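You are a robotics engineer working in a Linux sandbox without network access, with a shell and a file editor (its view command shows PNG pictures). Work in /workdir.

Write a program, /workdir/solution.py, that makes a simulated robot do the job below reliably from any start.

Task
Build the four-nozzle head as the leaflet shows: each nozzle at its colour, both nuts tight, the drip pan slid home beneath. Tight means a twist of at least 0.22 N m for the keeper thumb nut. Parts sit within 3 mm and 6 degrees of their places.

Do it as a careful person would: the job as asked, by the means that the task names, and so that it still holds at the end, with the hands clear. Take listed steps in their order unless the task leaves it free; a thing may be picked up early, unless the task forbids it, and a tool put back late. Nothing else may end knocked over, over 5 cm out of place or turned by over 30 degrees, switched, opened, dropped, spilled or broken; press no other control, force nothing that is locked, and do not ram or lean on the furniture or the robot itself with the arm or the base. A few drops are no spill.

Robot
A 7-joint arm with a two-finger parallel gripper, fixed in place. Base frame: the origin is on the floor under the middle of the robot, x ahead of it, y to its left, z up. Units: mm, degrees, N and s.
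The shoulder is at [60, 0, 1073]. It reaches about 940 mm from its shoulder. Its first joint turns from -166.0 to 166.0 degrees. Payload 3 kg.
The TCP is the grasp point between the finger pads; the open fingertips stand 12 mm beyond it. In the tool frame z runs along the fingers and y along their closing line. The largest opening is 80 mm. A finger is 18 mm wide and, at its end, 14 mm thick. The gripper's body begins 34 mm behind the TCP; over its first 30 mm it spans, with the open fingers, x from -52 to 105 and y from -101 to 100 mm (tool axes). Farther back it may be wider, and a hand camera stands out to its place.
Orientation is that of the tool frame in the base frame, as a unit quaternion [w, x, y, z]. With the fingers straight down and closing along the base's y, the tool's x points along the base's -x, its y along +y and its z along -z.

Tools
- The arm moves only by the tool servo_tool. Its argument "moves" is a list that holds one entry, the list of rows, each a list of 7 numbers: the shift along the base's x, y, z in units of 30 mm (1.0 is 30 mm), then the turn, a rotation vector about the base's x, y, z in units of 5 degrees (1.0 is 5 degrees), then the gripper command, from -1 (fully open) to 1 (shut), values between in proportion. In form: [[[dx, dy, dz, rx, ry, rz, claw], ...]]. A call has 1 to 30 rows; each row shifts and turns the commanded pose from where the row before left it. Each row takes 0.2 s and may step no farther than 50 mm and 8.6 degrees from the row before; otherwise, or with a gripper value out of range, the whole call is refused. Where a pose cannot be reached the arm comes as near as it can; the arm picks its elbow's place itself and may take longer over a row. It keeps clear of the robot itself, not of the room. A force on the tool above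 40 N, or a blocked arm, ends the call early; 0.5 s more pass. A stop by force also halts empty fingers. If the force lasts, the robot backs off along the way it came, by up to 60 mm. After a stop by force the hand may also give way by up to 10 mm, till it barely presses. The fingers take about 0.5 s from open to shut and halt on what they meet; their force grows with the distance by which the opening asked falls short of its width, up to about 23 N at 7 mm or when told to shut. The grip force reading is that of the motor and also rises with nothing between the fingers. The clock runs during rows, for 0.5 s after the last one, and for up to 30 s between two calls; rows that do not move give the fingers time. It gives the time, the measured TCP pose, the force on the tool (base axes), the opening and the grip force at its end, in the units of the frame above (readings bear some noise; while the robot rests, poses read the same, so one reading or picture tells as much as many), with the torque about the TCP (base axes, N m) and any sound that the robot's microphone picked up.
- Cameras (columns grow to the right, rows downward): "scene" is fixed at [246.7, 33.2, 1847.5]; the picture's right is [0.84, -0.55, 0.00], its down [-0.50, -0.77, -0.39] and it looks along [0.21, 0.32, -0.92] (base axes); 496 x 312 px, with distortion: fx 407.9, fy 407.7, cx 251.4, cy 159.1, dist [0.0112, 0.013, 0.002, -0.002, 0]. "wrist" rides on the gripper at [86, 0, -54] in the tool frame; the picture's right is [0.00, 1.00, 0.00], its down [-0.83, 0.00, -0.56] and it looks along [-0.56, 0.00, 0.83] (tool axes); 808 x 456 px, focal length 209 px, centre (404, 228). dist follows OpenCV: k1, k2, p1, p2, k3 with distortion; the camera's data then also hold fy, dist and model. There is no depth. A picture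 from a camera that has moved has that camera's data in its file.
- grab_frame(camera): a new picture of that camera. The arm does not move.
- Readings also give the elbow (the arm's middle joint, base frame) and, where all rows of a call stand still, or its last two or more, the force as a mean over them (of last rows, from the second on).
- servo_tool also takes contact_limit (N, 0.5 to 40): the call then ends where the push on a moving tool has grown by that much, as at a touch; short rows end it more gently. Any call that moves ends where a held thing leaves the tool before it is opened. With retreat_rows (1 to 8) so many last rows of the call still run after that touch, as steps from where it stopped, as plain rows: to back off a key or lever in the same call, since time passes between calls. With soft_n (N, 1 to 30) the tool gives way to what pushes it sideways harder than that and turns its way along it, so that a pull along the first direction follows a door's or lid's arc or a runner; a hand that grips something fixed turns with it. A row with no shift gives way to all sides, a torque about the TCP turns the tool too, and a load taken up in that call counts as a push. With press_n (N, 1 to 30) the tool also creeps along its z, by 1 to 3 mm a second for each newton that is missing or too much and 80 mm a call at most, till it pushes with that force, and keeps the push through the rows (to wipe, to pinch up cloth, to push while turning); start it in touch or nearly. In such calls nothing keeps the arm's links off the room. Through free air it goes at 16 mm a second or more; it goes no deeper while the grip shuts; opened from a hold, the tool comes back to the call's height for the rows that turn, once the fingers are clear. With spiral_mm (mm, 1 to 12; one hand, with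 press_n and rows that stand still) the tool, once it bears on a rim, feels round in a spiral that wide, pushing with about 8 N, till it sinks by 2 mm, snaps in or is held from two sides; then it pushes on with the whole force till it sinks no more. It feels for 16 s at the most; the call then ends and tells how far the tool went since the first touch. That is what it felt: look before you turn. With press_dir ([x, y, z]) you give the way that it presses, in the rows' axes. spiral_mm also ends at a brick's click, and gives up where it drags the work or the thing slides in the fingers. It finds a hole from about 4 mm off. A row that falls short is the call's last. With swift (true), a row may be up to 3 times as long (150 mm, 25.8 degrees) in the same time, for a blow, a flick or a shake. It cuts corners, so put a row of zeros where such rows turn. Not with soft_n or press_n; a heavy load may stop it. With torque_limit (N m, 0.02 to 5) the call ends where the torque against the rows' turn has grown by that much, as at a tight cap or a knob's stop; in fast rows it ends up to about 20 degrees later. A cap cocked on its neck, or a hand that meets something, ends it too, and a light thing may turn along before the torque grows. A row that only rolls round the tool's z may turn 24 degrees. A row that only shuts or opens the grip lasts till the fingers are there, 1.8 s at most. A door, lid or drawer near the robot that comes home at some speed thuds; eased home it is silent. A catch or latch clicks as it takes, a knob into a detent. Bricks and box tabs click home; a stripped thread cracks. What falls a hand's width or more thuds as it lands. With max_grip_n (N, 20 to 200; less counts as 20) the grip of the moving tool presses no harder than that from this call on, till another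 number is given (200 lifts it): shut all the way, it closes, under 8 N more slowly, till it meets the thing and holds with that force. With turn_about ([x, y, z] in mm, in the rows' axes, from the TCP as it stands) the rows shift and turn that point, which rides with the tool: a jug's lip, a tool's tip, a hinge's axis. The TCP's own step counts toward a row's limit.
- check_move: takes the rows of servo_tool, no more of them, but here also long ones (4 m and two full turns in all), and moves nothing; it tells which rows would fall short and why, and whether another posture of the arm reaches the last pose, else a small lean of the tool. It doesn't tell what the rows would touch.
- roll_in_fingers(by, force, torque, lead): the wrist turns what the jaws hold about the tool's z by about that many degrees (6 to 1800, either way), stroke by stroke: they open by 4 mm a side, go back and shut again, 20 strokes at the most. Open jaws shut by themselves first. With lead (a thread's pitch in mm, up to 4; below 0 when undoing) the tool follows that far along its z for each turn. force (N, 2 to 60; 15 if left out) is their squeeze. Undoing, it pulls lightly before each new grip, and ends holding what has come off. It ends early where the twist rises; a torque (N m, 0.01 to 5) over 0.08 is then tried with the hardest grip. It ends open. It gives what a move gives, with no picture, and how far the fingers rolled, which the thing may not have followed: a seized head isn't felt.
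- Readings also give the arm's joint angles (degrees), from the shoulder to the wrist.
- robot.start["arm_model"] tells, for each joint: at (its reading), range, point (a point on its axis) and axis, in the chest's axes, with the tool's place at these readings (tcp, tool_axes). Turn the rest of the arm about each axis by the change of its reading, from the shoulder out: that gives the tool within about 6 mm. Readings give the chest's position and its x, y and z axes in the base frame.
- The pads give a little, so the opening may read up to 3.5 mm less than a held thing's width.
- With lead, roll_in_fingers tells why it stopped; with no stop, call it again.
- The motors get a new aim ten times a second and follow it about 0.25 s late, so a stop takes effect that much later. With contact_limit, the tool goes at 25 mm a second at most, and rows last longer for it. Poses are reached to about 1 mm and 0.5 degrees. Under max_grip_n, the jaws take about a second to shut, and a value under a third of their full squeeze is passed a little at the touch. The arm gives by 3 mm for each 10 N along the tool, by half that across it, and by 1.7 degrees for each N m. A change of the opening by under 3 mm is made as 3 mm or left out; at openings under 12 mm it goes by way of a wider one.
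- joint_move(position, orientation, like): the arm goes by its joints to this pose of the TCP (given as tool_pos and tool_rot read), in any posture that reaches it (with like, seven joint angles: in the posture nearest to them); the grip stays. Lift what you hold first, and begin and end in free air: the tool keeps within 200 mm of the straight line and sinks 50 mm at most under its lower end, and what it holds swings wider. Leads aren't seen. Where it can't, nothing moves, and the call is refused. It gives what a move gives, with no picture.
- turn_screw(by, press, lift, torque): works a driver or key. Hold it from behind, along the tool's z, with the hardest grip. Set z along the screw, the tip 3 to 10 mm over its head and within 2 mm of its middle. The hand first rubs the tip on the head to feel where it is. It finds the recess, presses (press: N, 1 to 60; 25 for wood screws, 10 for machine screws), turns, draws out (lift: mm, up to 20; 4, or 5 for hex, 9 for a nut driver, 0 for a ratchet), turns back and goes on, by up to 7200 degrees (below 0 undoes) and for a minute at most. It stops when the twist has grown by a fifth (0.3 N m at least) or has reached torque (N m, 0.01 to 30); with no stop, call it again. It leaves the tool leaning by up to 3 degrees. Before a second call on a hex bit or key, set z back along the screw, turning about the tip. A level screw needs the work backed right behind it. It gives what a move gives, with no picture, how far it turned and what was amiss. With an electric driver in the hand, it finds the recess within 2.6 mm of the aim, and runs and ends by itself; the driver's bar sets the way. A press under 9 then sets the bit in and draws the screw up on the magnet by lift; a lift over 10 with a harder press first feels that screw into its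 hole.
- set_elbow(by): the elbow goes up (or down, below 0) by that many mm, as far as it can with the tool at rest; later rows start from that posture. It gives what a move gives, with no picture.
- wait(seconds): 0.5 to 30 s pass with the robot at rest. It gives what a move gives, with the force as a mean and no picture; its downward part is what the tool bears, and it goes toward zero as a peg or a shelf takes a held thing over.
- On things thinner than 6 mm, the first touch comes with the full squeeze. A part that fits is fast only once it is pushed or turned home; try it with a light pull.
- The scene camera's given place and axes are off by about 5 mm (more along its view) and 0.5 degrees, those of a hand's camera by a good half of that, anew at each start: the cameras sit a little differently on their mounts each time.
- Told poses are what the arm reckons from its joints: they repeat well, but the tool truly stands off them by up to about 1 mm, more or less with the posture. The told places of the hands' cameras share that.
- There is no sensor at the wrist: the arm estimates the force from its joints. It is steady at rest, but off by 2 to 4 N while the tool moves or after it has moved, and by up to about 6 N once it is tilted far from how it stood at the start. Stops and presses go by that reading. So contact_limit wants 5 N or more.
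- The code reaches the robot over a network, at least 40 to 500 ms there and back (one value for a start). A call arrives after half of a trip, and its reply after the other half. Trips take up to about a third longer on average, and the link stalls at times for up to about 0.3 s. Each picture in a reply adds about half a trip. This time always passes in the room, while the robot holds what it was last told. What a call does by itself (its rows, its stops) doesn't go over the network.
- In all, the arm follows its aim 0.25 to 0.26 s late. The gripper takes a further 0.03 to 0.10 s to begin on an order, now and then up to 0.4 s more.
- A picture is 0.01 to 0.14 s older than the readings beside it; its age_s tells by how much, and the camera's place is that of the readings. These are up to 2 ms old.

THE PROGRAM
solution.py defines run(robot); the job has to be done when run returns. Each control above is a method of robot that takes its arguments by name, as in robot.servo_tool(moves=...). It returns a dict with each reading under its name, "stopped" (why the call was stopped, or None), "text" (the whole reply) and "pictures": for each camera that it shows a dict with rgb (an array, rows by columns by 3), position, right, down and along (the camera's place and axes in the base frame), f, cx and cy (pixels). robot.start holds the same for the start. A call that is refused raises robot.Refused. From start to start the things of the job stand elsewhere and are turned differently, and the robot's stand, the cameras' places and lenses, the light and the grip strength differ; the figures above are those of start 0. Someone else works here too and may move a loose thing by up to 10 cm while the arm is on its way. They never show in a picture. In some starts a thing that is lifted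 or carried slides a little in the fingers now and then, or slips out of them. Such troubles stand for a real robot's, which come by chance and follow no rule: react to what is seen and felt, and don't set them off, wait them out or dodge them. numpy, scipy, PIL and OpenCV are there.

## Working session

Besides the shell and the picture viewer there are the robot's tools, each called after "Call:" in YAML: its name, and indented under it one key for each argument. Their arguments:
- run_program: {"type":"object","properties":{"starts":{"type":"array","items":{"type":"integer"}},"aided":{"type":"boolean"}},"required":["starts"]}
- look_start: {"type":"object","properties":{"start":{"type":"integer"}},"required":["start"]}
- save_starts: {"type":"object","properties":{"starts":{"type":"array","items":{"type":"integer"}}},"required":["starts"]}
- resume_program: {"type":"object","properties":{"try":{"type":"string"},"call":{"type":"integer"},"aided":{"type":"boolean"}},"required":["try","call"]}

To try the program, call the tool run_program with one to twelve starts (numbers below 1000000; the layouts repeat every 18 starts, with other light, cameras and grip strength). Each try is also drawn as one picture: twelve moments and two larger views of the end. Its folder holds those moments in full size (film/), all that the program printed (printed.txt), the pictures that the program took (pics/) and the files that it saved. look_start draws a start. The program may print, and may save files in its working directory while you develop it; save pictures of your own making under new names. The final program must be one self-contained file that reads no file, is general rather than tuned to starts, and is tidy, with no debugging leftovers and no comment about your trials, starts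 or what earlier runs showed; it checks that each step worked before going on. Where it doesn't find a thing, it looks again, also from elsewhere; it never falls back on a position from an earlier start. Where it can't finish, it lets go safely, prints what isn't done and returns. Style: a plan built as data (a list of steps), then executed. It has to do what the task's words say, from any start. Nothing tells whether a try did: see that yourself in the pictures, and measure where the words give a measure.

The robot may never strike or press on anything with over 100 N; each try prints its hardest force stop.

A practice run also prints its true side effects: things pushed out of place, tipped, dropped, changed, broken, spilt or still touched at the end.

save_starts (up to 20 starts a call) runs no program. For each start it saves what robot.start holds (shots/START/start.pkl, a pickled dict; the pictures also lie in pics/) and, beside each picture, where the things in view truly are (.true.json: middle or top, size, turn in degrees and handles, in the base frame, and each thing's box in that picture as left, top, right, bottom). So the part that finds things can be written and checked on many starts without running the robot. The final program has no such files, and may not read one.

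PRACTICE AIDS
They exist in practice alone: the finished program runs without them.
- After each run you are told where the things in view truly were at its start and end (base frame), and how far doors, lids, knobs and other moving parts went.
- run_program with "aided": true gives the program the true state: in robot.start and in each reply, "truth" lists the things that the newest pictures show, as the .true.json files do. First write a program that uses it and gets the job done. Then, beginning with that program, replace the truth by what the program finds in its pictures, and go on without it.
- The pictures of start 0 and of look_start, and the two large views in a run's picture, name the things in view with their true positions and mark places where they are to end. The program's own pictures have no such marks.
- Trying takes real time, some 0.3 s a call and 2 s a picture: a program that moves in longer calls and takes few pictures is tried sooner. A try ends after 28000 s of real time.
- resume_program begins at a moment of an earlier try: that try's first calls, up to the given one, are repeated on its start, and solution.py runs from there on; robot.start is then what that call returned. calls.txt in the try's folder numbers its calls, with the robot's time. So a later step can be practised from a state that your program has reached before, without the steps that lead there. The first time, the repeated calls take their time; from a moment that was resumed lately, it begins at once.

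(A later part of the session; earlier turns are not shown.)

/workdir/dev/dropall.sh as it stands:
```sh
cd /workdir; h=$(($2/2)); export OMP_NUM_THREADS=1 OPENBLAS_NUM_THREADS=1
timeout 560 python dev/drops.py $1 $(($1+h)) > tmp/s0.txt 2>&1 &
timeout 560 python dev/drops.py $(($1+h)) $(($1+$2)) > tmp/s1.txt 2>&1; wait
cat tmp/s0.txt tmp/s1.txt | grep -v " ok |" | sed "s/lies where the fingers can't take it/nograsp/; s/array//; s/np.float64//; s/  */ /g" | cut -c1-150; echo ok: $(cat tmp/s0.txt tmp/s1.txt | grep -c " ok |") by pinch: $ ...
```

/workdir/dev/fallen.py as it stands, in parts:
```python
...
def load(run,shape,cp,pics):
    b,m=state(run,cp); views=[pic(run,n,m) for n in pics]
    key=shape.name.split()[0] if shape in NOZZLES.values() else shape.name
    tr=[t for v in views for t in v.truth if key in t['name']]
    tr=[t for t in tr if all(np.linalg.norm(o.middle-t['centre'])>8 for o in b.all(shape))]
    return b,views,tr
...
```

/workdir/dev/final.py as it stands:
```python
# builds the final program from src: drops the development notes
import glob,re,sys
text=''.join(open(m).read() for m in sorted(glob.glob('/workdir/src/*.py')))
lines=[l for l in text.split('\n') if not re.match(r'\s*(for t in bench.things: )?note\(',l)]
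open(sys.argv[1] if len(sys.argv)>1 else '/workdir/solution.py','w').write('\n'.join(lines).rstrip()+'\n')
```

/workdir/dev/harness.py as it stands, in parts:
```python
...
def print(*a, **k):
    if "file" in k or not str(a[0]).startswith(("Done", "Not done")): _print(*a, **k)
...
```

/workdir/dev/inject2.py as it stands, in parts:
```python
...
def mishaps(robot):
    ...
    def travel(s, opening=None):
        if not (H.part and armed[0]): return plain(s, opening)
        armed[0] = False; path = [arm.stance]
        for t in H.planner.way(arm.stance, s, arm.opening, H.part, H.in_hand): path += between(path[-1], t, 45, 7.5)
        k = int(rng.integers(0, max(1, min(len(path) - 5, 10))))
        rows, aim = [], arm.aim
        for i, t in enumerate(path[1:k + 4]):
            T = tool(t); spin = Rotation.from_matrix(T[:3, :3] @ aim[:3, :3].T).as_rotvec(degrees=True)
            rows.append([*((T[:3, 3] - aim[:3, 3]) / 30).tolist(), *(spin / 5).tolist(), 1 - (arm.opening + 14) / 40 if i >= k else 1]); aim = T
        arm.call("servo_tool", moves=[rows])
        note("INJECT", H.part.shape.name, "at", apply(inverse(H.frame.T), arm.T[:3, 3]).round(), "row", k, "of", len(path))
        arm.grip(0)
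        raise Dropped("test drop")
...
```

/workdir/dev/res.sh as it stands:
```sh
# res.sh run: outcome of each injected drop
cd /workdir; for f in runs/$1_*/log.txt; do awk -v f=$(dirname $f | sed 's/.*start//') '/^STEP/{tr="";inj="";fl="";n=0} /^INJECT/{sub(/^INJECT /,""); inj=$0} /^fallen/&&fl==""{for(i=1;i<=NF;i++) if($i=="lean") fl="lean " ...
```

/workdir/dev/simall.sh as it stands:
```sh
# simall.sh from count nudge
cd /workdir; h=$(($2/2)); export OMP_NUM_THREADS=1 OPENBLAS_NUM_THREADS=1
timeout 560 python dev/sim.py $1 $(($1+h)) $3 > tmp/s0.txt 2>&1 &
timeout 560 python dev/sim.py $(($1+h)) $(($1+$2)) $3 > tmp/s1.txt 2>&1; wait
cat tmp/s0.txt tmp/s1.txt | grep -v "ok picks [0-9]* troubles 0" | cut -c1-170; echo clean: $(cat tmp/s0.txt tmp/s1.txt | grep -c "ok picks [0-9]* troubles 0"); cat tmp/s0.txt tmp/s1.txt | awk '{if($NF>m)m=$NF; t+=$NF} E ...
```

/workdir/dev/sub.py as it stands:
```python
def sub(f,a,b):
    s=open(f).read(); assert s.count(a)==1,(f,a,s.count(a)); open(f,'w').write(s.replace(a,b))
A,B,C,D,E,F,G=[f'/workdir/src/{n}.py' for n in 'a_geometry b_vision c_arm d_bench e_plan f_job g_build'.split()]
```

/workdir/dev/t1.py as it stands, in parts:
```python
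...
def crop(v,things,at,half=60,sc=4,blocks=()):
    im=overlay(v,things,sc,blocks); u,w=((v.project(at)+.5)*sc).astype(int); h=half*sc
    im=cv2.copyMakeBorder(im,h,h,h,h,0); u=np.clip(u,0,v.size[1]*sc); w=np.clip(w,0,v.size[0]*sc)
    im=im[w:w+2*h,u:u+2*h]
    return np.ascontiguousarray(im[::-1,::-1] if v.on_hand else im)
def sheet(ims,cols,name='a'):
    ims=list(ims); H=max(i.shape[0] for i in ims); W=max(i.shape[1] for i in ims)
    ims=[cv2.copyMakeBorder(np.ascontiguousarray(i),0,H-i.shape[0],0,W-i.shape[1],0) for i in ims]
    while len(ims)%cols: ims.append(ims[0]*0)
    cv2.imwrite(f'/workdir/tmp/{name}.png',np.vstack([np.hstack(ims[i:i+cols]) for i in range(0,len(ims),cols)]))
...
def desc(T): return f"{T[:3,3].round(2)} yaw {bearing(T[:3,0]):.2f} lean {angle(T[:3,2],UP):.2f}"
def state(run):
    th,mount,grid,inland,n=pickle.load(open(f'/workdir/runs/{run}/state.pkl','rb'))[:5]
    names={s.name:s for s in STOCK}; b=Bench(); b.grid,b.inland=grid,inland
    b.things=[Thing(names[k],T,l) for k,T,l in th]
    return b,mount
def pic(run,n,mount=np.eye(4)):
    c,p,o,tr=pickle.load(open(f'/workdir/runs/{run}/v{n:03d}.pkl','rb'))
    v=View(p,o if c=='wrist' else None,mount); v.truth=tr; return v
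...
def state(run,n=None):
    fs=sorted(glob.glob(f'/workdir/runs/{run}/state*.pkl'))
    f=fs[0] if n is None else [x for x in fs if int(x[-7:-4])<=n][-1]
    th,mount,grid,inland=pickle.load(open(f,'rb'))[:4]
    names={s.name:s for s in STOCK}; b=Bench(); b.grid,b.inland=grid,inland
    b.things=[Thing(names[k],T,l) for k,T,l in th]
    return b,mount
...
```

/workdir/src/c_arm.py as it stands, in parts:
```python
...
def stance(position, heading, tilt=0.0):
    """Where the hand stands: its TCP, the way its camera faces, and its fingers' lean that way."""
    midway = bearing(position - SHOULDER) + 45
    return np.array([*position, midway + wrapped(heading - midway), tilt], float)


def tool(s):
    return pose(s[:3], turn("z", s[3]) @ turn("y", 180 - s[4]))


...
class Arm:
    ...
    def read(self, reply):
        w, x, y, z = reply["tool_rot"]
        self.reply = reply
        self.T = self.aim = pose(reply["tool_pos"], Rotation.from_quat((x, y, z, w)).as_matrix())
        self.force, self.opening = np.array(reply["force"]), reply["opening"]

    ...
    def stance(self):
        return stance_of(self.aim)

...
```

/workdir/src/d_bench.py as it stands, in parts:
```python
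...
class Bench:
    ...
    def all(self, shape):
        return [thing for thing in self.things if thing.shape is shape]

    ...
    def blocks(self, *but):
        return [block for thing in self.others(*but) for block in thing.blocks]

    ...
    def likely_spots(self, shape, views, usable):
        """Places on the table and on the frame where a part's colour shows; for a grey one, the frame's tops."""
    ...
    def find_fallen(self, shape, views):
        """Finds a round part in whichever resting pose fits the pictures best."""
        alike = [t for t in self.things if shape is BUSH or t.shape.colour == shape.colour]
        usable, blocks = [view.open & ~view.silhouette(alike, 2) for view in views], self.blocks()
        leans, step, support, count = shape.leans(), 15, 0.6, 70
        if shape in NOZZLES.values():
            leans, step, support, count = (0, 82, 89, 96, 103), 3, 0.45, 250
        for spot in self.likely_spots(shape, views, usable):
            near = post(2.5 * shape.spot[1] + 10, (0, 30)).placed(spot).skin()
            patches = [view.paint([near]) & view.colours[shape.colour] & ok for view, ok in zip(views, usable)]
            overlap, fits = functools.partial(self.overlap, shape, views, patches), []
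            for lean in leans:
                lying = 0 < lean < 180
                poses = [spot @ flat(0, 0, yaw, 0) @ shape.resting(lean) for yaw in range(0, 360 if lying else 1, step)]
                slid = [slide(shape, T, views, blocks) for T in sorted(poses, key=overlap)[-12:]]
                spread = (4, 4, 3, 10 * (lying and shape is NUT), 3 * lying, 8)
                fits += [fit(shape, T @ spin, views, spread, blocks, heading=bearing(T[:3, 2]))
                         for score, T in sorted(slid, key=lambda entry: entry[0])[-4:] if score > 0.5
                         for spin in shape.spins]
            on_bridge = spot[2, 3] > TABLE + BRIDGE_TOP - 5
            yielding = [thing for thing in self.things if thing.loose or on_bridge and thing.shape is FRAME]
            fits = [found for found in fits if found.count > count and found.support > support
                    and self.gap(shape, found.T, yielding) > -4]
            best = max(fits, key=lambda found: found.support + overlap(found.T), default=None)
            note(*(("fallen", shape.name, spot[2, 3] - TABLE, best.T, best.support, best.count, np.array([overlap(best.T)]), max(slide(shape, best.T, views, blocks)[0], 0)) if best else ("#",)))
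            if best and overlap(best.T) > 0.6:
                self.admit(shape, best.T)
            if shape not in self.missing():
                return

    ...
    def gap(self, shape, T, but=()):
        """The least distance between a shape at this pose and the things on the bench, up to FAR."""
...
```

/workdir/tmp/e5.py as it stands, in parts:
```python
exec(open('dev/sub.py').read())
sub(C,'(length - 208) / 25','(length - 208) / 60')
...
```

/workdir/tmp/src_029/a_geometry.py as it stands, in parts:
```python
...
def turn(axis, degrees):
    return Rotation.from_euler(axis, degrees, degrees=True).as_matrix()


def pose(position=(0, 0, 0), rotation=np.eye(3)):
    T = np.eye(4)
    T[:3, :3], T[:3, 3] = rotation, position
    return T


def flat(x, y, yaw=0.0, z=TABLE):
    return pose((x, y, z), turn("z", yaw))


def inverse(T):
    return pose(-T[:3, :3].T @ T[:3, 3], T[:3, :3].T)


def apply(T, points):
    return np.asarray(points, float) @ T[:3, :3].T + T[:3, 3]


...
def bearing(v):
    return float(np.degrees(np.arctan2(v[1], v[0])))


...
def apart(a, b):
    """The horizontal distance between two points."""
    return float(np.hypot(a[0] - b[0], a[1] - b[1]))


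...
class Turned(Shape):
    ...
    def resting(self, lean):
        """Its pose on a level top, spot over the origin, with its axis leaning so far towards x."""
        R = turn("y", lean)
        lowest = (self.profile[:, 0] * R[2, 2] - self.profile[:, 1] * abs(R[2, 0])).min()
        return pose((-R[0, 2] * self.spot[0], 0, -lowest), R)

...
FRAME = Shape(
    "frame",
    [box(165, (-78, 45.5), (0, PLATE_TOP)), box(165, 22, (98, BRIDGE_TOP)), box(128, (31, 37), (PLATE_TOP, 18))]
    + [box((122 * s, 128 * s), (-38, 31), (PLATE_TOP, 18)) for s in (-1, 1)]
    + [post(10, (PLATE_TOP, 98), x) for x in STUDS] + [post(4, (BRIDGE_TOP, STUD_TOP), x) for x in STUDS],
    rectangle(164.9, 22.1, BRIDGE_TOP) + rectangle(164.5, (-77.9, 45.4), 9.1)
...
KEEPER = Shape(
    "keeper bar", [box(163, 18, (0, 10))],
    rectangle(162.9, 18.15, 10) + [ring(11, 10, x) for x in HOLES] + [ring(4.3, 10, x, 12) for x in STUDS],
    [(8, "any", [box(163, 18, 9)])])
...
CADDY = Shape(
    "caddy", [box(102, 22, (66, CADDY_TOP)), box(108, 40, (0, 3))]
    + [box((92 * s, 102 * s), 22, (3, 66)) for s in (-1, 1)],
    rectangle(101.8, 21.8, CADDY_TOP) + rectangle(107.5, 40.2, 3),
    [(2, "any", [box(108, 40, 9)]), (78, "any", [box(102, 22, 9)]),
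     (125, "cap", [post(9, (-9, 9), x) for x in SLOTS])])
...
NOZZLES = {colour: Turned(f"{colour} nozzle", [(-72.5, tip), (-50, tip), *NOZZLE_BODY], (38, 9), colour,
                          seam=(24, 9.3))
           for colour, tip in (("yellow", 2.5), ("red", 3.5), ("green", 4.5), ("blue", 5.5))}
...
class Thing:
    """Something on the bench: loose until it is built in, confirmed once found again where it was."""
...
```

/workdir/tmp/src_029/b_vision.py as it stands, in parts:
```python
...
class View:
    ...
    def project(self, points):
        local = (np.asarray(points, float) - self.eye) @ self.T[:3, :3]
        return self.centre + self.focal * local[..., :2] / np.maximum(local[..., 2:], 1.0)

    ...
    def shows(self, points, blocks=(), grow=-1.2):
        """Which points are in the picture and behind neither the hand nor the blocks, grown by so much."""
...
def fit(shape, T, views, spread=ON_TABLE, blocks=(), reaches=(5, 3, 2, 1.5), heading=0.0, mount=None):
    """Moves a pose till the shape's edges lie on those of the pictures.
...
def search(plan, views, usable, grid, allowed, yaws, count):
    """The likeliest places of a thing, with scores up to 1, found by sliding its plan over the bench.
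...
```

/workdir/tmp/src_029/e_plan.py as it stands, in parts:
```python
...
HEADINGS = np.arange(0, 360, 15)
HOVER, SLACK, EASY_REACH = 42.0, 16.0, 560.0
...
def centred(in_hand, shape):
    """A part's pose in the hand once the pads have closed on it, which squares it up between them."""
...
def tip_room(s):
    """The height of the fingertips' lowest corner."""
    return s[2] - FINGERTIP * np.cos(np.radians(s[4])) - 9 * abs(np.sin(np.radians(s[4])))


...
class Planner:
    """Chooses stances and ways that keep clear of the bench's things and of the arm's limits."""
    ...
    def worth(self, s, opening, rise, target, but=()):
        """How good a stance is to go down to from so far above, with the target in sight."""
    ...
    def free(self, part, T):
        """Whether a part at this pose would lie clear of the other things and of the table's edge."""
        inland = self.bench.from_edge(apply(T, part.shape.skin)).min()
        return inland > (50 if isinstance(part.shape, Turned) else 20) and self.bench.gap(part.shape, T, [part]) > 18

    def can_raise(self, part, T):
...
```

```bash
cd /workdir && python dev/final.py tmp/final.py && cat dev/lint.py | head -30; python dev/lint.py tmp/final.py; grep -n "note\|checkpoint" tmp/final.py; wc -l tmp/final.py; python -m pyflakes tmp/final.py
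```

```text
import ast,sys,re,builtins
src=open(sys.argv[1]).read(); tree=ast.parse(src)
words=re.findall(r'[A-Za-z_]\w*',re.sub(r'""".*?"""','',src,flags=re.S))
defs=set()
for n in ast.walk(tree):
    if isinstance(n,(ast.FunctionDef,ast.ClassDef)): defs.add(n.name)
    if isinstance(n,ast.Name) and isinstance(n.ctx,ast.Store): defs.add(n.id)
    if isinstance(n,ast.Attribute) and isinstance(n.ctx,ast.Store): defs.add(n.attr)
    if isinstance(n,ast.alias): defs.add(n.asname or n.name)
print('used once:',[d for d in defs if words.count(d)==1])
top={n.name for n in tree.body if isinstance(n,(ast.FunctionDef,ast.ClassDef))}|{x.id for n in tree.body if isinstance(n,ast.Assign) for x in ast.walk(n) if isinstance(x,ast.Name) and isinstance(x.ctx,ast.Store)}|{a.asname or a.name for n in tree.body if isinstance(n,(ast.Import,ast.ImportFrom)) for a in n.names}|set(dir(builtins))
def check(f,outer):
    st={x.id for x in ast.walk(f) if isinstance(x,ast.Name) and isinstance(x.ctx,ast.Store)}|{x.name for x in ast.walk(f) if isinstance(x,(ast.FunctionDef,ast.ExceptHandler))}
    args={a.arg for x in ast.walk(f) if isinstance(x,ast.arguments) for a in x.args+x.kwonlyargs+[y for y in (x.vararg,x.kwarg) if y]}
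    ld={x.id for x in ast.walk(f) if isinstance(x,ast.Name) and isinstance(x.ctx,ast.Load)}
    for u in (st|args)-ld-{'_',f.name,'self',None}: print('unused',f.name,u)
    for u in ld-st-args-top: print('undefined',f.name,u)
for n in tree.body:
    for f in ([n] if isinstance(n,ast.FunctionDef) else [m for m in n.body if isinstance(m,ast.FunctionDef)] if isinstance(n,ast.ClassDef) else []): check(f,top)
for i,l in enumerate(src.split('\n'),1):
    if len(l)>115 or l!=l.rstrip(): print('line',i,len(l))
used once: ['run']
unused search score
unused make_room step
line 881 120
line 1076 117
781:        """Strikes a thing off, and notes where to begin looking for it."""
1760 tmp/final.py
python3.13: No module named pyflakes
```

```bash
cd /workdir && cat > tmp/e6.py <<'EOF'
exec(open('dev/sub.py').read())
sub(D,'''                poses = [spot @ flat(0, 0, yaw, 0) @ shape.resting(lean) for yaw in range(0, 360 if lying else 1, step)]
''','''                yaws = range(0, 360, step) if lying else [0]
                poses = [spot @ flat(0, 0, yaw, 0) @ shape.resting(lean) for yaw in yaws]
''')
sub(E,'''        return inland > (50 if isinstance(part.shape, Turned) else 20) and self.bench.gap(part.shape, T, [part]) > 18
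''','''        margin = 50 if isinstance(part.shape, Turned) else 20
        return inland > margin and self.bench.gap(part.shape, T, [part]) > 18
''')
EOF
python tmp/e6.py; cat dev/drops.py | head -60; grep -h "^fallen .* nozzle" runs/028_start9/log.txt runs/028_start14/log.txt | cut -c1-90 | uniq | head -12
```

```text
# offline: parts dropped at random along their way, on states of real runs
import sys
sys.argv,ARGS=['x'],sys.argv
__name__='lib'
exec(open('/workdir/dev/sim.py').read())
STATES=sorted(glob.glob('/workdir/runs/02[23]_*/state*.pkl'))
def pk(s,part,grasp,exactly=True,slack=16):
    s.picks+=1; s.arm.robot.width=0
    grip=lambda o: Arm.grip(s.arm,o)
    def g(o): s.arm.robot.width=GRIPS[part.shape].width; grip(o)
    s.arm.grip=g; Builder.pick(s,part,grasp,exactly,slack)
    def h(o): s.arm.robot.width=0; grip(o)
    s.arm.grip=h
Sim.pick=pk
def case(seed):
    rng=np.random.default_rng(seed)
    while True:
        f=STATES[rng.integers(len(STATES))]
        th,mount,grid,inland,n,holes,titles,lost=pickle.load(open(f,'rb'))
        names={s.name:s for s in STOCK}; b=Bench(); b.grid,b.inland=grid,inland
        b.things=[Thing(names[k],T,l) for k,T,l in th]
        step={s.title:s for s in make_plan(holes,list(holes))}[titles[0]]
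        if not isinstance(step.shape,Turned) or not b.loose(step.shape) or lost: continue
        parts=b.loose(step.shape); part=parts[0]
        b.things=[t for t in b.things if t is part or t not in parts]
        seat=(b.all(FRAME)[0].T@step.seat)[:3,3]
        p=part.middle+(seat-part.middle)*rng.uniform(0,1)**2
        lean=rng.choice([l for l in step.shape.leans() if not 80<l<85]); yaw=rng.uniform(0,360)
        way=towards(rng.uniform(0,360)); far=rng.exponential(100); last=None
        for d in np.r_[0:far:3,far]:
            q=p+d*way
            lv=TABLE+PLATE_TOP*(b.all(FRAME)[0].blocks[0].distance(np.r_[q[:2],TABLE+5])<0)
            T=flat(*q[:2],yaw,lv+0.2)@step.shape.resting(lean)
            if b.gap(step.shape,T,[part])>0.05: last=T
            elif last is not None: break
        if last is None or b.from_edge(last[:3,3])<-40: continue
        part.T=last
        return b,rng,step,part
def try_case(seed,verbose=False):
    b,rng,step,part=case(seed); H=Sim(b,rng,0); LOG.clear(); t0=time.process_time(); T0=part.T.copy()
    global print; keep=print; print=lambda *a:None; out='ok'
    global ATTEMPTS; ATTEMPTS=1
    try: H.persist(H.carry_out,step)
    except Trouble as t: out=f'FAIL {t}'
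    print=keep
    mid=apply(T0,part.shape.middle); near=min(b.others(*b.all(part.shape)),key=lambda t:t.shape.gap(apply(inverse(t.T)@T0,part.shape.skin)))
    g=near.shape.gap(apply(inverse(near.T)@T0,part.shape.skin))
    print(seed,out,'|',part.shape.name,'lean %.0f r %.0f'%(angle(T0[:3,2],UP),apart(mid,SHOULDER)),'near',(near.shape.name,round(g),apply(inverse(near.T),mid).round()) if g<30 else '-','pinch' if any(l.startswith('pinch') for l in LOG) else '','picks',H.picks,'cpu %.0f'%(time.process_time()-t0),flush=True)
    if verbose: print('\n'.join(l for l in LOG if not l.startswith(('refit','gripped','near','short','seated'))))
    return H
if len(ARGS)>2:
    for seed in range(int(ARGS[1]),int(ARGS[2])): H=try_case(seed,int(ARGS[2])-int(ARGS[1])==1)
fallen yellow nozzle 0.00 [739.57 255.28 753.42] yaw 109.64 lean 95.57 0.63 641 [0.89] 0.9
fallen yellow nozzle 0.00 [739.47 255.16 752.72] yaw 110.08 lean 94.94 0.65 623 [0.87] 0.8
fallen yellow nozzle 0.00 [739.42 255.31 752.68] yaw 110.97 lean 94.42 0.69 618 [0.87] 0.8
fallen yellow nozzle 0.00 [348.09 581.88 754.68] yaw -171.05 lean 95.29 0.68 581 [0.88] 0.
fallen yellow nozzle 0.00 [-44.76 682.73 754.66] yaw 96.70 lean 95.76 0.71 629 [0.85] 0.86
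fallen red nozzle 0.00 [295.33 498.82 755.6 ] yaw -52.37 lean 95.24 0.46 281 [0.88] 0.76
fallen red nozzle 0.00 [292.95 527.88 754.73] yaw -18.66 lean 95.70 0.46 473 [0.88] 0.73
```

```bash
cd /workdir && sh dev/dropall.sh 0 120
```

```text
10 FAIL the yellow nozzle nograsp | yellow nozzle lean 96 r 1021 near - picks 0 cpu 5
11 FAIL the red nozzle nograsp | red nozzle lean 96 r 873 near ('caddy', 10, ([ 9., -60., 16.])) picks 0 cpu 8
14 FAIL the red nozzle nograsp | red nozzle lean 96 r 639 near ('frame', 1, ([-205., 48., 16.])) picks 0 cpu 111
29 FAIL the blue nozzle nograsp | blue nozzle lean 96 r 564 near ('caddy', 1, ([-112., -54., 16.])) picks 1 cpu 168
39 FAIL the spacer nograsp | spacer lean 90 r 437 near ('frame', 1, ([-45., -38., 22.])) picks 0 cpu 33
62 FAIL the red nozzle nograsp | red nozzle lean 96 r 908 near ('caddy', 12, ([ 54., -93., 16.])) picks 0 cpu 7
67 FAIL the thumb nut nograsp | thumb nut lean 180 r 835 near ('leaflet', 2, ([-43., -19., 12.])) picks 0 cpu 10
113 FAIL the green nozzle nograsp | green nozzle lean 96 r 683 near ('frame', 1, ([-176., 30., 17.])) picks 0 cpu 87
ok: 97 by pinch: 24
n 105 cpu max 168 mean 7.99048
```

```bash
cd /workdir && sed -i 's/min(len(path) - 5, 10)/min(len(path) - 5, 8)/' dev/inject2.py && sh dev/simall.sh -16 16 0 && cat src/*.py dev/harness.py dev/inject2.py > solution.py && python -m py_compile solution.py
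```

```text
clean: 16
cpu max 26 mean 18.1875
```

Call:
run_program:
  starts: [15,16,17,18,21,23,25,29]
  aided: true

```text
start 15: the program ran to its end; ended at 1226 s after 553 calls; force stops 0; side effects: none; picture: runs/030_start15/film.png
truly, at the start (base frame, mm): drip pan middle [102.0, -361.0, 751.0], turned -131.0 degrees; guide bush middle [355.0, -198.0, 752.0], turned 144.0 degrees; yellow trial nozzle middle [687.0, -100.0, 812.0], turned -158.0 degrees; guide bush middle [284.0, -480.0, 752.0], turned 70.0 degrees; red trial nozzle middle [780.0, -62.0, 812.0], turned -158.0 degrees; guide bush middle [458.0, -540.0, 752.0], turned -112.0 degrees; green trial nozzle middle [641.0, -119.0, 812.0], turned -158.0 degrees; guide bush middle [334.0, -687.0, 752.0], turned 129.0 degrees; blue trial nozzle middle [734.0, -81.0, 812.0], turned -158.0 degrees; keeper bar middle [576.0, 45.0, 745.0], turned 33.0 degrees; orange spacer middle [92.0, -614.0, 748.0], turned 26.0 degrees; orange spacer middle [229.0, -391.0, 748.0], turned -55.0 degrees; keeper thumb nut middle [381.0, -642.0, 752.0], turned 179.0 degrees; keeper thumb nut middle [278.0, -571.0, 752.0], turned 134.0 degrees; nozzle caddy middle [711.0, -90.0, 780.0], turned -158.0 degrees
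truly, at the end (base frame, mm): drip pan middle [419.0, -278.0, 761.0], turned -135.0 degrees; guide bush middle [495.0, -227.0, 848.0], turned -151.0 degrees; yellow trial nozzle middle [496.0, -227.0, 852.0], turned -143.0 degrees; guide bush middle [368.0, -353.0, 848.0], turned 107.0 degrees; red trial nozzle middle [453.0, -268.0, 852.0], turned 177.0 degrees; guide bush middle [453.0, -268.0, 848.0], turned -103.0 degrees; green trial nozzle middle [411.0, -310.0, 852.0], turned 168.0 degrees; guide bush middle [411.0, -311.0, 848.0], turned 152.0 degrees; blue trial nozzle middle [368.0, -353.0, 852.0], turned 162.0 degrees; keeper bar middle [432.0, -290.0, 870.0], turned 45.0 degrees; keeper thumb nut middle [329.0, -392.0, 887.0], turned -175.0 degrees; keeper thumb nut middle [534.0, -187.0, 887.0], turned 134.0 degrees

start 16: the program ran to its end; ended at 1120 s after 492 calls; force stops 0; side effects: none; picture: runs/030_start16/film.png
truly, at the start (base frame, mm): drip pan middle [465.0, 87.0, 751.0], turned -18.0 degrees; guide bush middle [335.0, 278.0, 752.0], turned 22.0 degrees; yellow trial nozzle middle [174.0, 662.0, 812.0], turned -43.0 degrees; guide bush middle [235.0, 310.0, 752.0], turned -84.0 degrees; red trial nozzle middle [100.0, 730.0, 812.0], turned -43.0 degrees; guide bush middle [560.0, 326.0, 752.0], turned -132.0 degrees; green trial nozzle middle [210.0, 628.0, 812.0], turned -43.0 degrees; guide bush middle [693.0, 87.0, 752.0], turned 46.0 degrees; blue trial nozzle middle [137.0, 696.0, 812.0], turned -43.0 degrees; keeper bar middle [-8.0, 667.0, 745.0], turned 137.0 degrees; orange spacer middle [636.0, 137.0, 748.0], turned -44.0 degrees; orange spacer middle [452.0, 490.0, 748.0], turned 33.0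 degrees; keeper thumb nut middle [504.0, 259.0, 752.0], turned 40.0 degrees; keeper thumb nut middle [607.0, 259.0, 752.0], turned 125.0 degrees; nozzle caddy middle [155.0, 679.0, 780.0], turned -43.0 degrees
truly, at the end (base frame, mm): drip pan middle [349.0, 419.0, 761.0], turned -45.0 degrees; guide bush middle [424.0, 368.0, 848.0], turned 149.0 degrees; yellow trial nozzle middle [297.0, 495.0, 852.0], turned -63.0 degrees; guide bush middle [297.0, 495.0, 848.0], turned -97.0 degrees; red trial nozzle middle [340.0, 453.0, 852.0], turned -143.0 degrees; guide bush middle [340.0, 453.0, 848.0], turned -119.0 degrees; green trial nozzle middle [381.0, 410.0, 852.0], turned -74.0 degrees; guide bush middle [382.0, 411.0, 848.0], turned 84.0 degrees; blue trial nozzle middle [424.0, 368.0, 852.0], turned -82.0 degrees; keeper bar middle [362.0, 431.0, 870.0], turned 135.0 degrees; keeper thumb nut middle [258.0, 534.0, 887.0], turned 1.0 degrees; keeper thumb nut middle [463.0, 329.0, 887.0], turned 121.0 degrees

start 17: the program ran to its end; ended at 1178 s after 537 calls; force stops 0; side effects: none; picture: runs/030_start17/film.png
truly, at the start (base frame, mm): drip pan middle [496.0, 197.0, 751.0], turned 142.0 degrees; guide bush middle [622.0, 467.0, 752.0], turned -53.0 degrees; yellow trial nozzle middle [195.0, 685.0, 812.0], turned -63.0 degrees; guide bush middle [290.0, 424.0, 752.0], turned 36.0 degrees; red trial nozzle middle [149.0, 774.0, 812.0], turned -63.0 degrees; guide bush middle [633.0, 353.0, 752.0], turned -61.0 degrees; green trial nozzle middle [218.0, 641.0, 812.0], turned -63.0 degrees; guide bush middle [558.0, 323.0, 752.0], turned -10.0 degrees; blue trial nozzle middle [172.0, 729.0, 812.0], turned -63.0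 degrees; keeper bar middle [121.0, 559.0, 745.0], turned -40.0 degrees; orange spacer middle [734.0, 156.0, 748.0], turned 39.0 degrees; orange spacer middle [647.0, 86.0, 748.0], turned 38.0 degrees; keeper thumb nut middle [781.0, 450.0, 752.0], turned -17.0 degrees; keeper thumb nut middle [763.0, 325.0, 752.0], turned -143.0 degrees; nozzle caddy middle [183.0, 707.0, 780.0], turned -63.0 degrees
truly, at the end (base frame, mm): drip pan middle [419.0, 490.0, 761.0], turned -45.0 degrees; guide bush middle [410.0, 523.0, 848.0], turned 142.0 degrees; yellow trial nozzle middle [369.0, 566.0, 852.0], turned -84.0 degrees; guide bush middle [452.0, 480.0, 848.0], turned 67.0 degrees; red trial nozzle middle [181.0, 603.0, 755.0], turned -126.0 degrees; guide bush middle [494.0, 438.0, 848.0], turned 79.0 degrees; green trial nozzle middle [452.0, 480.0, 852.0], turned -94.0 degrees; guide bush middle [369.0, 566.0, 848.0], turned -33.0 degrees; blue trial nozzle middle [494.0, 438.0, 852.0], turned -101.0 degrees; keeper bar middle [432.0, 502.0, 870.0], turned 135.0 degrees; orange spacer middle [533.0, 400.0, 858.0], turned -2.0 degrees; orange spacer middle [329.0, 605.0, 858.0], turned 137.0 degrees; keeper thumb nut middle [534.0, 400.0, 887.0], turned -40.0 degrees; keeper thumb nut middle [329.0, 605.0, 887.0], turned -146.0 degrees

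start 18: the program ran to its end; ended at 1373 s after 657 calls; force stops 0; side effects: none; picture: runs/030_start18/film.png
truly, at the start (base frame, mm): drip pan middle [602.0, 200.0, 751.0], turned 40.0 degrees; guide bush middle [658.0, 88.0, 752.0], turned -140.0 degrees; yellow trial nozzle middle [305.0, 759.0, 812.0], turned -65.0 degrees; guide bush middle [366.0, 363.0, 752.0], turned 90.0 degrees; red trial nozzle middle [263.0, 850.0, 812.0], turned -65.0 degrees; guide bush middle [429.0, 262.0, 752.0], turned -101.0 degrees; green trial nozzle middle [326.0, 714.0, 812.0], turned -65.0 degrees; guide bush middle [575.0, 457.0, 752.0], turned -26.0 degrees; blue trial nozzle middle [284.0, 805.0, 812.0], turned -65.0 degrees; keeper bar middle [169.0, 498.0, 745.0], turned -60.0 degrees; orange spacer middle [747.0, 300.0, 748.0], turned -65.0 degrees; orange spacer middle [810.0, 128.0, 748.0], turned -105.0 degrees; keeper thumb nut middle [798.0, 268.0, 752.0], turned -14.0 degrees; keeper thumb nut middle [849.0, 163.0, 752.0], turned -136.0 degrees
truly, at the end (base frame, mm): drip pan middle [455.0, 455.0, 761.0], turned -45.0 degrees; guide bush middle [488.0, 446.0, 848.0], turned -101.0 degrees; yellow trial nozzle middle [403.0, 530.0, 852.0], turned -78.0 degrees; guide bush middle [530.0, 403.0, 848.0], turned -171.0 degrees; red trial nozzle middle [445.0, 488.0, 852.0], turned 82.0 degrees; guide bush middle [444.0, 488.0, 848.0], turned -150.0 degrees; green trial nozzle middle [488.0, 446.0, 852.0], turned -90.0 degrees; guide bush middle [403.0, 530.0, 848.0], turned 172.0 degrees; blue trial nozzle middle [530.0, 403.0, 852.0], turned -94.0 degrees; keeper bar middle [466.0, 467.0, 870.0], turned -45.0 degrees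; orange spacer middle [364.0, 569.0, 858.0], turned 20.0 degrees; orange spacer middle [569.0, 364.0, 858.0], turned -119.0 degrees; keeper thumb nut middle [364.0, 569.0, 887.0], turned -11.0 degrees; keeper thumb nut middle [569.0, 364.0, 887.0], turned -97.0 degrees

start 21: the program ran to its end; ended at 3201 s after 681 calls; force stops 0; side effects: none; picture: runs/030_start21/film.png
truly, at the start (base frame, mm): drip pan middle [570.0, 24.0, 751.0], turned -36.0 degrees; guide bush middle [338.0, 182.0, 752.0], turned -102.0 degrees; yellow trial nozzle middle [178.0, 584.0, 812.0], turned -41.0 degrees; guide bush middle [348.0, 264.0, 752.0], turned -54.0 degrees; red trial nozzle middle [103.0, 650.0, 812.0], turned -41.0 degrees; guide bush middle [472.0, 194.0, 752.0], turned -32.0 degrees; green trial nozzle middle [215.0, 551.0, 812.0], turned -41.0 degrees; guide bush middle [573.0, 240.0, 752.0], turned 53.0 degrees; blue trial nozzle middle [140.0, 617.0, 812.0], turned -41.0 degrees; keeper bar middle [163.0, 399.0, 745.0], turned 115.0 degrees; orange spacer middle [468.0, 501.0, 748.0], turned -103.0 degrees; orange spacer middle [292.0, 225.0, 748.0], turned 58.0 degrees; keeper thumb nut middle [651.0, 296.0, 752.0], turned -66.0 degrees; keeper thumb nut middle [664.0, 96.0, 752.0], turned -157.0 degrees
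truly, at the end (base frame, mm): drip pan middle [383.0, 385.0, 761.0], turned -45.0 degrees; guide bush middle [374.0, 417.0, 848.0], turned -90.0 degrees; yellow trial nozzle middle [333.0, 460.0, 852.0], turned -60.0 degrees; guide bush middle [333.0, 460.0, 848.0], turned -54.0 degrees; red trial nozzle middle [324.0, 578.0, 755.0], turned 142.0 degrees; guide bush middle [167.0, 28.0, 58.0], turned -62.0 degrees; green trial nozzle middle [418.0, 375.0, 852.0], turned -71.0 degrees; guide bush middle [418.0, 375.0, 848.0], turned -18.0 degrees; blue trial nozzle middle [140.0, 617.0, 812.0], turned -41.0 degrees; keeper bar middle [396.0, 397.0, 870.0], turned -45.0 degrees; orange spacer middle [293.0, 498.0, 858.0], turned -94.0 degrees; keeper thumb nut middle [293.0, 499.0, 887.0], turned -127.0 degrees; keeper thumb nut middle [498.0, 294.0, 887.0], turned -145.0 degrees

start 23: the program ran to its end; ended at 934 s after 395 calls; force stops 0; side effects: none; picture: runs/030_start23/film.png
truly, at the start (base frame, mm): drip pan middle [586.0, 124.0, 751.0], turned 44.0 degrees; guide bush middle [655.0, 418.0, 752.0], turned -173.0 degrees; yellow trial nozzle middle [252.0, 666.0, 812.0], turned -51.0 degrees; guide bush middle [726.0, 84.0, 752.0], turned -64.0 degrees; red trial nozzle middle [189.0, 744.0, 812.0], turned -51.0 degrees; guide bush middle [769.0, 337.0, 752.0], turned -37.0 degrees; green trial nozzle middle [283.0, 627.0, 812.0], turned -51.0 degrees; guide bush middle [581.0, -41.0, 752.0], turned -44.0 degrees; blue trial nozzle middle [221.0, 705.0, 812.0], turned -51.0 degrees; keeper bar middle [157.0, 445.0, 745.0], turned 125.0 degrees; orange spacer middle [432.0, 515.0, 748.0], turned 74.0 degrees; orange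 spacer middle [582.0, 329.0, 748.0], turned 31.0 degrees; keeper thumb nut middle [814.0, 109.0, 752.0], turned 124.0 degrees; keeper thumb nut middle [628.0, 39.0, 752.0], turned -131.0 degrees
truly, at the end (base frame, mm): drip pan middle [384.0, 384.0, 761.0], turned -45.0 degrees; guide bush middle [332.0, 460.0, 848.0], turned 152.0 degrees; yellow trial nozzle middle [332.0, 460.0, 852.0], turned -65.0 degrees; guide bush middle [417.0, 376.0, 848.0], turned -27.0 degrees; red trial nozzle middle [375.0, 417.0, 852.0], turned -52.0 degrees; guide bush middle [375.0, 417.0, 848.0], turned -16.0 degrees; green trial nozzle middle [416.0, 376.0, 852.0], turned -76.0 degrees; guide bush middle [459.0, 332.0, 848.0], turned 5.0 degrees; blue trial nozzle middle [459.0, 332.0, 852.0], turned -87.0 degrees; keeper bar middle [396.0, 397.0, 870.0], turned 135.0 degrees; orange spacer middle [294.0, 499.0, 858.0], turned 79.0 degrees; keeper thumb nut middle [293.0, 499.0, 887.0], turned 138.0 degrees; keeper thumb nut middle [498.0, 294.0, 887.0], turned -78.0 degrees

start 25: the program ran to its end; ended at 1701 s after 622 calls; force stops 0; side effects: nh nozzle on the floor; picture: runs/030_start25/film.png
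truly, at the start (base frame, mm): drip pan middle [504.0, -310.0, 751.0], turned -81.0 degrees; guide bush middle [795.0, -368.0, 752.0], turned 149.0 degrees; yellow trial nozzle middle [541.0, 304.0, 812.0], turned -111.0 degrees; guide bush middle [480.0, 98.0, 752.0], turned -18.0 degrees; red trial nozzle middle [576.0, 397.0, 812.0], turned -111.0 degrees; guide bush middle [678.0, -248.0, 752.0], turned 157.0 degrees; green trial nozzle middle [523.0, 257.0, 812.0], turned -111.0 degrees; guide bush middle [779.0, -52.0, 752.0], turned 80.0 degrees; blue trial nozzle middle [558.0, 351.0, 812.0], turned -111.0 degrees; keeper bar middle [749.0, 541.0, 745.0], turned 177.0 degrees; orange spacer middle [525.0, -34.0, 748.0], turned 46.0 degrees; orange spacer middle [531.0, 61.0, 748.0], turned -126.0 degrees; keeper thumb nut middle [807.0, -281.0, 752.0], turned 6.0 degrees; keeper thumb nut middle [696.0, -387.0, 752.0], turned 16.0 degrees
truly, at the end (base frame, mm): drip pan middle [643.0, 51.0, 761.0], turned -90.0 degrees; guide bush middle [660.0, 20.0, 848.0], turned 175.0 degrees; yellow trial nozzle middle [592.0, 164.0, 765.0], turned 4.0 degrees; guide bush middle [660.0, 140.0, 848.0], turned -33.0 degrees; red trial nozzle middle [661.0, 80.0, 852.0], turned -149.0 degrees; guide bush middle [660.0, 80.0, 848.0], turned 177.0 degrees; green trial nozzle middle [375.0, 321.0, 15.0], turned -67.0 degrees; guide bush middle [661.0, -40.0, 848.0], turned 45.0 degrees; blue trial nozzle middle [661.0, -40.0, 852.0], turned -159.0 degrees; keeper bar middle [660.0, 51.0, 870.0], turned -90.0 degrees; orange spacer middle [660.0, 194.0, 858.0], turned 82.0 degrees; orange spacer middle [660.0, -95.0, 858.0], turned 165.0 degrees; keeper thumb nut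 middle [660.0, -95.0, 887.0], turned 4.0 degrees; keeper thumb nut middle [660.0, 195.0, 887.0], turned 38.0 degrees

start 29: the program ran to its end; ended at 1204 s after 427 calls; force stops 0; side effects: none; picture: runs/030_start29/film.png
truly, at the start (base frame, mm): drip pan middle [369.0, -289.0, 751.0], turned -96.0 degrees; guide bush middle [595.0, 162.0, 752.0], turned -81.0 degrees; yellow trial nozzle middle [485.0, 386.0, 812.0], turned -72.0 degrees; guide bush middle [634.0, -122.0, 752.0], turned 47.0 degrees; red trial nozzle middle [454.0, 481.0, 812.0], turned -72.0 degrees; guide bush middle [654.0, -14.0, 752.0], turned 88.0 degrees; green trial nozzle middle [500.0, 338.0, 812.0], turned -72.0 degrees; guide bush middle [567.0, -405.0, 752.0], turned -136.0 degrees; blue trial nozzle middle [470.0, 433.0, 812.0], turned -72.0 degrees; keeper bar middle [340.0, 280.0, 745.0], turned -101.0 degrees; orange spacer middle [539.0, -288.0, 748.0], turned -34.0 degrees; orange spacer middle [341.0, 5.0, 748.0], turned -167.0 degrees; keeper thumb nut middle [483.0, -292.0, 752.0], turned 175.0 degrees; keeper thumb nut middle [697.0, -320.0, 752.0], turned 17.0 degrees
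truly, at the end (base frame, mm): drip pan middle [493.0, 100.0, 761.0], turned -90.0 degrees; guide bush middle [510.0, 10.0, 848.0], turned 88.0 degrees; yellow trial nozzle middle [510.0, 190.0, 852.0], turned -115.0 degrees; guide bush middle [510.0, 190.0, 848.0], turned 59.0 degrees; red trial nozzle middle [510.0, 130.0, 852.0], turned -108.0 degrees; guide bush middle [510.0, 130.0, 848.0], turned 96.0 degrees; green trial nozzle middle [510.0, 70.0, 852.0], turned 138.0 degrees; guide bush middle [510.0, 70.0, 848.0], turned -100.0 degrees; blue trial nozzle middle [418.0, 378.0, 754.0], turned 3.0 degrees; keeper bar middle [509.0, 100.0, 870.0], turned -90.0 degrees; keeper thumb nut middle [510.0, 245.0, 887.0], turned -146.0 degrees; keeper thumb nut middle [510.0, -45.0, 887.0], turned 22.0 degrees
```

```bash
cd /workdir; sh dev/res.sh 030 215 | grep -v -E "ok .*picks [23] $"; echo ok: $(sh dev/res.sh 030 | grep -c " ok "); grep -h -B12 "RESULT FAIL" runs/030_*/log.txt | grep -c . ; for s in 17 21 25 29; do grep -E "^INJECT|RESULT" runs/030_start$s/log.txt | grep -B1 FAIL | grep INJECT; done
```

```text
15 ok slide the drip pan home 91 | lean 0.00 picks 3 ; the arm was stopped: out of reach
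15 ok yellow nozzle 157 | lean 93.10 picks 4 
16 ok slide the drip pan home 108 |  picks 3 ; the part slipped out of the fingers; something on the bench has been moved
16 ok bush 4 144 | lean 180.00 picks 4 
16 ok keeper 98 |  picks 4 ; the part slipped out of the fingers
17 ok bush 3 100 | lean 89.32 picks 4 
17 FAIL red nozzle the red nozzle lies where the fingers can't take it [([-248, -106, 15], 95, 615)] | lean 96.58 picks 1 ; the red nozzle lies where the fingers can't take i; the red nozzle lies where the fingers c
18 ok slide the drip pan home 91 | lean 0.00 picks 3 ; the part slipped out of the fingers
18 ok bush 4 117 | lean 180.00 picks 4 
18 ok red nozzle 150 | lean 96.01 picks 4 
21 FAIL bush 4 no guide bush is in sight [([-30, -1, 108], 0, 522), ([-89, -1, 108], 0, 534), ([99, -423, -682], 0, 111), ([30, 0, 108], 0, 518)] | lean 180.00 picks 0 ; no guide bush is in sight; no guide bush is i
21 FAIL red nozzle no red nozzle is in sight [([-179, 77, 15], 95, 635)] |  picks 1 ; no red nozzle is in sight; no red nozzle is in sight; no red nozzle is in sight
25 FAIL green nozzle no green nozzle is in sight [([-272, -286, -724], 95, 450)] | lean 87.94 picks 1 ; the green nozzle lies where the fingers can't take; no green nozzle is in sight; no green nozzle is in sight
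25 FAIL yellow nozzle the yellow nozzle lies where the fingers can't take it [([-115, -68, 26], 95, 557)] | lean 94.53 picks 1 ; the yellow nozzle lies where the fingers can't tak; the yellow nozzle lies where the f
29 ok bush 1 98 | lean 68.02 picks 2 ; something on the bench has been moved
29 FAIL blue nozzle the blue nozzle lies where the fingers can't take it [([-278, -93, 14], 90, 521)] | lean 90.95 picks 2 ; something on the bench has been moved; the blue nozzle lies where the fingers can't take ;
29 ok keeper 97 |  picks 3 ; the part slipped out of the fingers
ok: 47
83
INJECT red nozzle at [-232.  -81.  209.] row 1 of 13
INJECT red nozzle at [-164.  -10.  309.] row 5 of 14
INJECT green nozzle at [-41. -41. 209.] row 2 of 10
INJECT yellow nozzle at [-115.  -18.  249.] row 3 of 9
INJECT blue nozzle at [-228.  -31.  242.] row 1 of 17
```

```bash
cd /workdir && cat > tmp/p7.py <<'EOF'
exec(open('dev/t1.py').read())
import re
ims=[]
for run,col in (('030_start17','red'),('030_start21','red'),('030_start25','yellow'),('030_start29','blue')):
    L=open(f'runs/{run}/log.txt').read().split('STEP put the '+col)[1].split('RESULT')[0]
    cp=int(re.search(r'checkpoint (\d+)',L).group(1)); pics=[int(x) for x in re.findall(r'#(\d+) picture',L.split('test drop')[1])]
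    b,m=state(run,cp); best=None
    for n in pics[-14:] if run!='030_start21' else pics[:14]:
        v=pic(run,n,m); t=[t for t in v.truth if col in t['name']]
        if not t: continue
        c=np.array(t[0]['centre']); u=v.project(c)
        sc=v.colours[col][max(0,int(u[1])-60):int(u[1])+60,max(0,int(u[0])-60):int(u[0])+60].sum()-np.linalg.norm(u-(404,228))
        if best is None or sc>best[0]: best=(sc,v,c,n)
    print(run,best[3]); ims.append(crop(best[1],[],best[2],110,2))
sheet(ims,4)
EOF
python tmp/p7.py
```

```text
030_start17 330
030_start21 420
030_start25 361
030_start29 237
```

View /workdir/tmp/a.png

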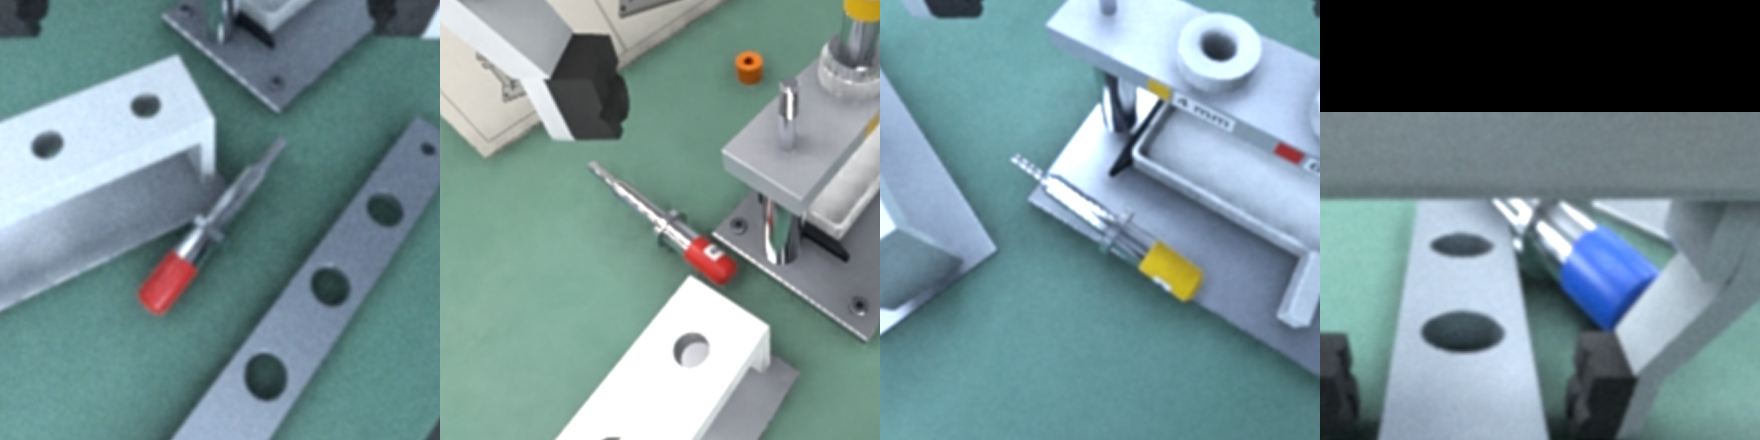

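```bash
cd /workdir && cat > dev/wedged.py <<'EOF'
# offline: the wedged nozzles of the practice runs
import re,sys
exec(open('/workdir/dev/t1.py').read())
CASES=(('030_start17','red'),('030_start21','red'),('030_start25','yellow'),('030_start29','blue'),('028_start9','yellow'),('028_start14','red'))
def wedged(i):
    run,col=CASES[i]
    L=open(f'/workdir/runs/{run}/log.txt').read().split('STEP put the '+col)[1].split('RESULT')[0]
    cp=int(re.search(r'checkpoint (\d+)',L).group(1)); pics=[int(x) for x in re.findall(r'#(\d+) picture',L.split('test drop')[1])]
    b,m=state(run,cp); sh=NOZZLES[col]; b.things=[t for t in b.things if t.shape is not sh]
    tr=[t for n in pics for t in pickle.load(open(f'/workdir/runs/{run}/v{n:03d}.pkl','rb'))[3] if col in t['name']][-1]
    f=re.findall(r'fallen %s nozzle \S+ \[(.*?)\] yaw (\S+) lean (\S+)'%col,L)
    if f:
        p,yaw,lean=f[-1]; lean=float(lean); T=pose(np.array(p.split(),float),turn('z',float(yaw)+180*(lean>90))@turn('y',lean))
    else:
        fr=b.all(FRAME)[0].T; R=turn('z',bearing(-fr[:3,1])+3)@turn('y',95.5); T=pose(np.array(tr['centre'])-R@sh.middle,R)
    part=Thing(sh,T); b.things.append(part)
    return b,part,m,pics
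if __name__=='__main__':
  for i in range(int(sys.argv[1]),len(CASES),2):
    b,part,m,pics=wedged(i); P=Planner(b); sh=part.shape; iF=inverse(b.all(FRAME)[0].T)
    print(CASES[i],'mid',apply(iF,part.middle).round(),'axis',round(bearing((iF@part.T)[:3,2])),'caddy',apply(iF,b.all(CADDY)[0].middle)[:2].round(),round(bearing((iF@b.all(CADDY)[0].T)[:3,0])),flush=True)
    for slack in (16,):
      for high in (0,1):
        out={}
        for along,turned,tilt in itertools.product((20,-12,43,-38,-60),HEADINGS,(0,15,-15,28,-28,-40,40,-50)):
            point,heading=apply(part.T,(0,0,along)),bearing(part.T[:3,2])+turned
            s=stance(point,heading,tilt); s[2]+=max(0.0,(point[2]-4 if high else part.footing+2)-tip_room(s))
            ih=inverse(tool(s))@part.T; skew=abs(ih[1,2])
            if skew>.9: continue
            for name,but in (('nokeeper',[part]+b.all(KEEPER)),('nopart',[part]),('all',[])):
                if P.worth(s,19+slack+(30*skew if 0 else 0),HOVER,point,but)==-np.inf: break
                g=b.gap(sh,tool(s)@centred(ih,sh),[part]+list(but))
                out.setdefault(name,[]).append((round(float(skew),2),along,tilt,round(g)))
        for k,v in out.items(): print('  high',high,k,len(v),'least skew',min(v),'best swing',max(v,key=lambda e:e[3]))
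EOF
export OMP_NUM_THREADS=1; (python dev/wedged.py 0 > tmp/w0.txt 2>&1 & python dev/wedged.py 1 > tmp/w1.txt 2>&1; wait); cat tmp/w0.txt tmp/w1.txt | sed 's/np.int64//g' | grep -v "high 1"
```

```text
('030_start17', 'red') mid [-248. -105.   15.] axis -173 caddy [-320.  -30.] 162
  high 0 nokeeper 28 least skew (0.7, 20, -50, -5) best swing (0.86, 43, -15, 1)
  high 0 nopart 24 least skew (0.7, 20, -40, -5) best swing (0.86, 43, -15, 1)
('030_start25', 'yellow') mid [-114.  -69.   26.] axis -4 caddy [-277. -111.] 159
  high 0 nokeeper 1 least skew (0.86, 43, 28, -4) best swing (0.86, 43, 28, -4)
  high 0 nopart 1 least skew (0.86, 43, 28, -4) best swing (0.86, 43, 28, -4)
('028_start9', 'yellow') mid [-262.   28.   14.] axis 21 caddy [-352.   87.] 179
  high 0 nokeeper 25 least skew (0.5, -60, -50, -4) best swing (0.5, -60, -50, -4)
  high 0 nopart 20 least skew (0.71, -60, -40, -6) best swing (0.71, -12, -40, -5)
('030_start21', 'red') mid [-179.   77.   15.] axis -87 caddy [-312.  -23.] -176
  high 0 nokeeper 101 least skew (0.0, -60, -28, 1) best swing (0.86, -60, 0, 30)
  high 0 nopart 101 least skew (0.0, -60, -28, 1) best swing (0.86, -60, 0, 30)
  high 0 all 52 least skew (0.0, -60, -28, 1) best swing (0.0, -12, 15, 1)
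('030_start29', 'blue') mid [-278.  -92.   14.] axis 1 caddy [-309.  -33.] -162
  high 0 nokeeper 11 least skew (0.87, -60, -28, 6) best swing (0.87, -38, 28, 6)
  high 0 nopart 9 least skew (0.87, -60, -28, -5) best swing (0.87, 20, 15, 5)
('028_start14', 'red') mid [-158.   23.   15.] axis -154 caddy [-312.   51.] -149
```

```bash
cd /workdir && cat > tmp/p8.py <<'EOF'
import sys; __name__='lib'
exec(open('dev/wedged.py').read())
b,part,m,pics=wedged(1); run='030_start21'; b.things.remove(part); shape=part.shape
print(pics[:21], desc(part.T))
for k in range(0,21,3):
    views=[pic(run,n,m) for n in pics[k:k+3]]
    usable=[v.open for v in views]
    spots=list(b.likely_spots(shape,views,usable))
    cap=apply(part.T,(0,0,38))
    f=fit(shape,part.T,views,(8,8,3,0,3,8),b.blocks(),(8,5,3,2,1.5),heading=bearing(part.T[:3,2]))
    print(pics[k:k+3],'spots',[round(apart(s[:3,3],cap)) for s in spots][:4],'cap seen',[int(v.shows(cap[None],b.blocks())[0]) for v in views],round(f.support,2),f.count,round(b.gap(shape,f.T),1))
EOF
python tmp/p8.py
```

```text
[420, 422, 424, 426, 428, 430, 433, 435, 437, 439, 441, 443, 446, 448, 450, 452, 454, 456, 458, 460, 462] [318.51 571.9  754.21] yaw 48.00 lean 95.50
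[420, 422, 424] spots [359, 378, 404, 358] cap seen [1, 0, 1] 0.45 506 2.3
[426, 428, 430] spots [282, 486, 208, 358] cap seen [0, 1, 1] 0.52 421 5.7
[433, 435, 437] spots [330, 380, 378, 429] cap seen [1, 0, 1] 0.44 531 -0.1
[439, 441, 443] spots [10, 343, 250, 294] cap seen [1, 1, 1] 0.58 537 4.9
[446, 448, 450] spots [819, 849, 518, 181] cap seen [0, 0, 0] 0.58 237 1.8
[452, 454, 456] spots [11, 223, 499, 304] cap seen [1, 0, 1] 0.52 587 -0.3
[458, 460, 462] spots [10, 289, 521, 367] cap seen [0, 1, 1] 0.45 531 0.5
```

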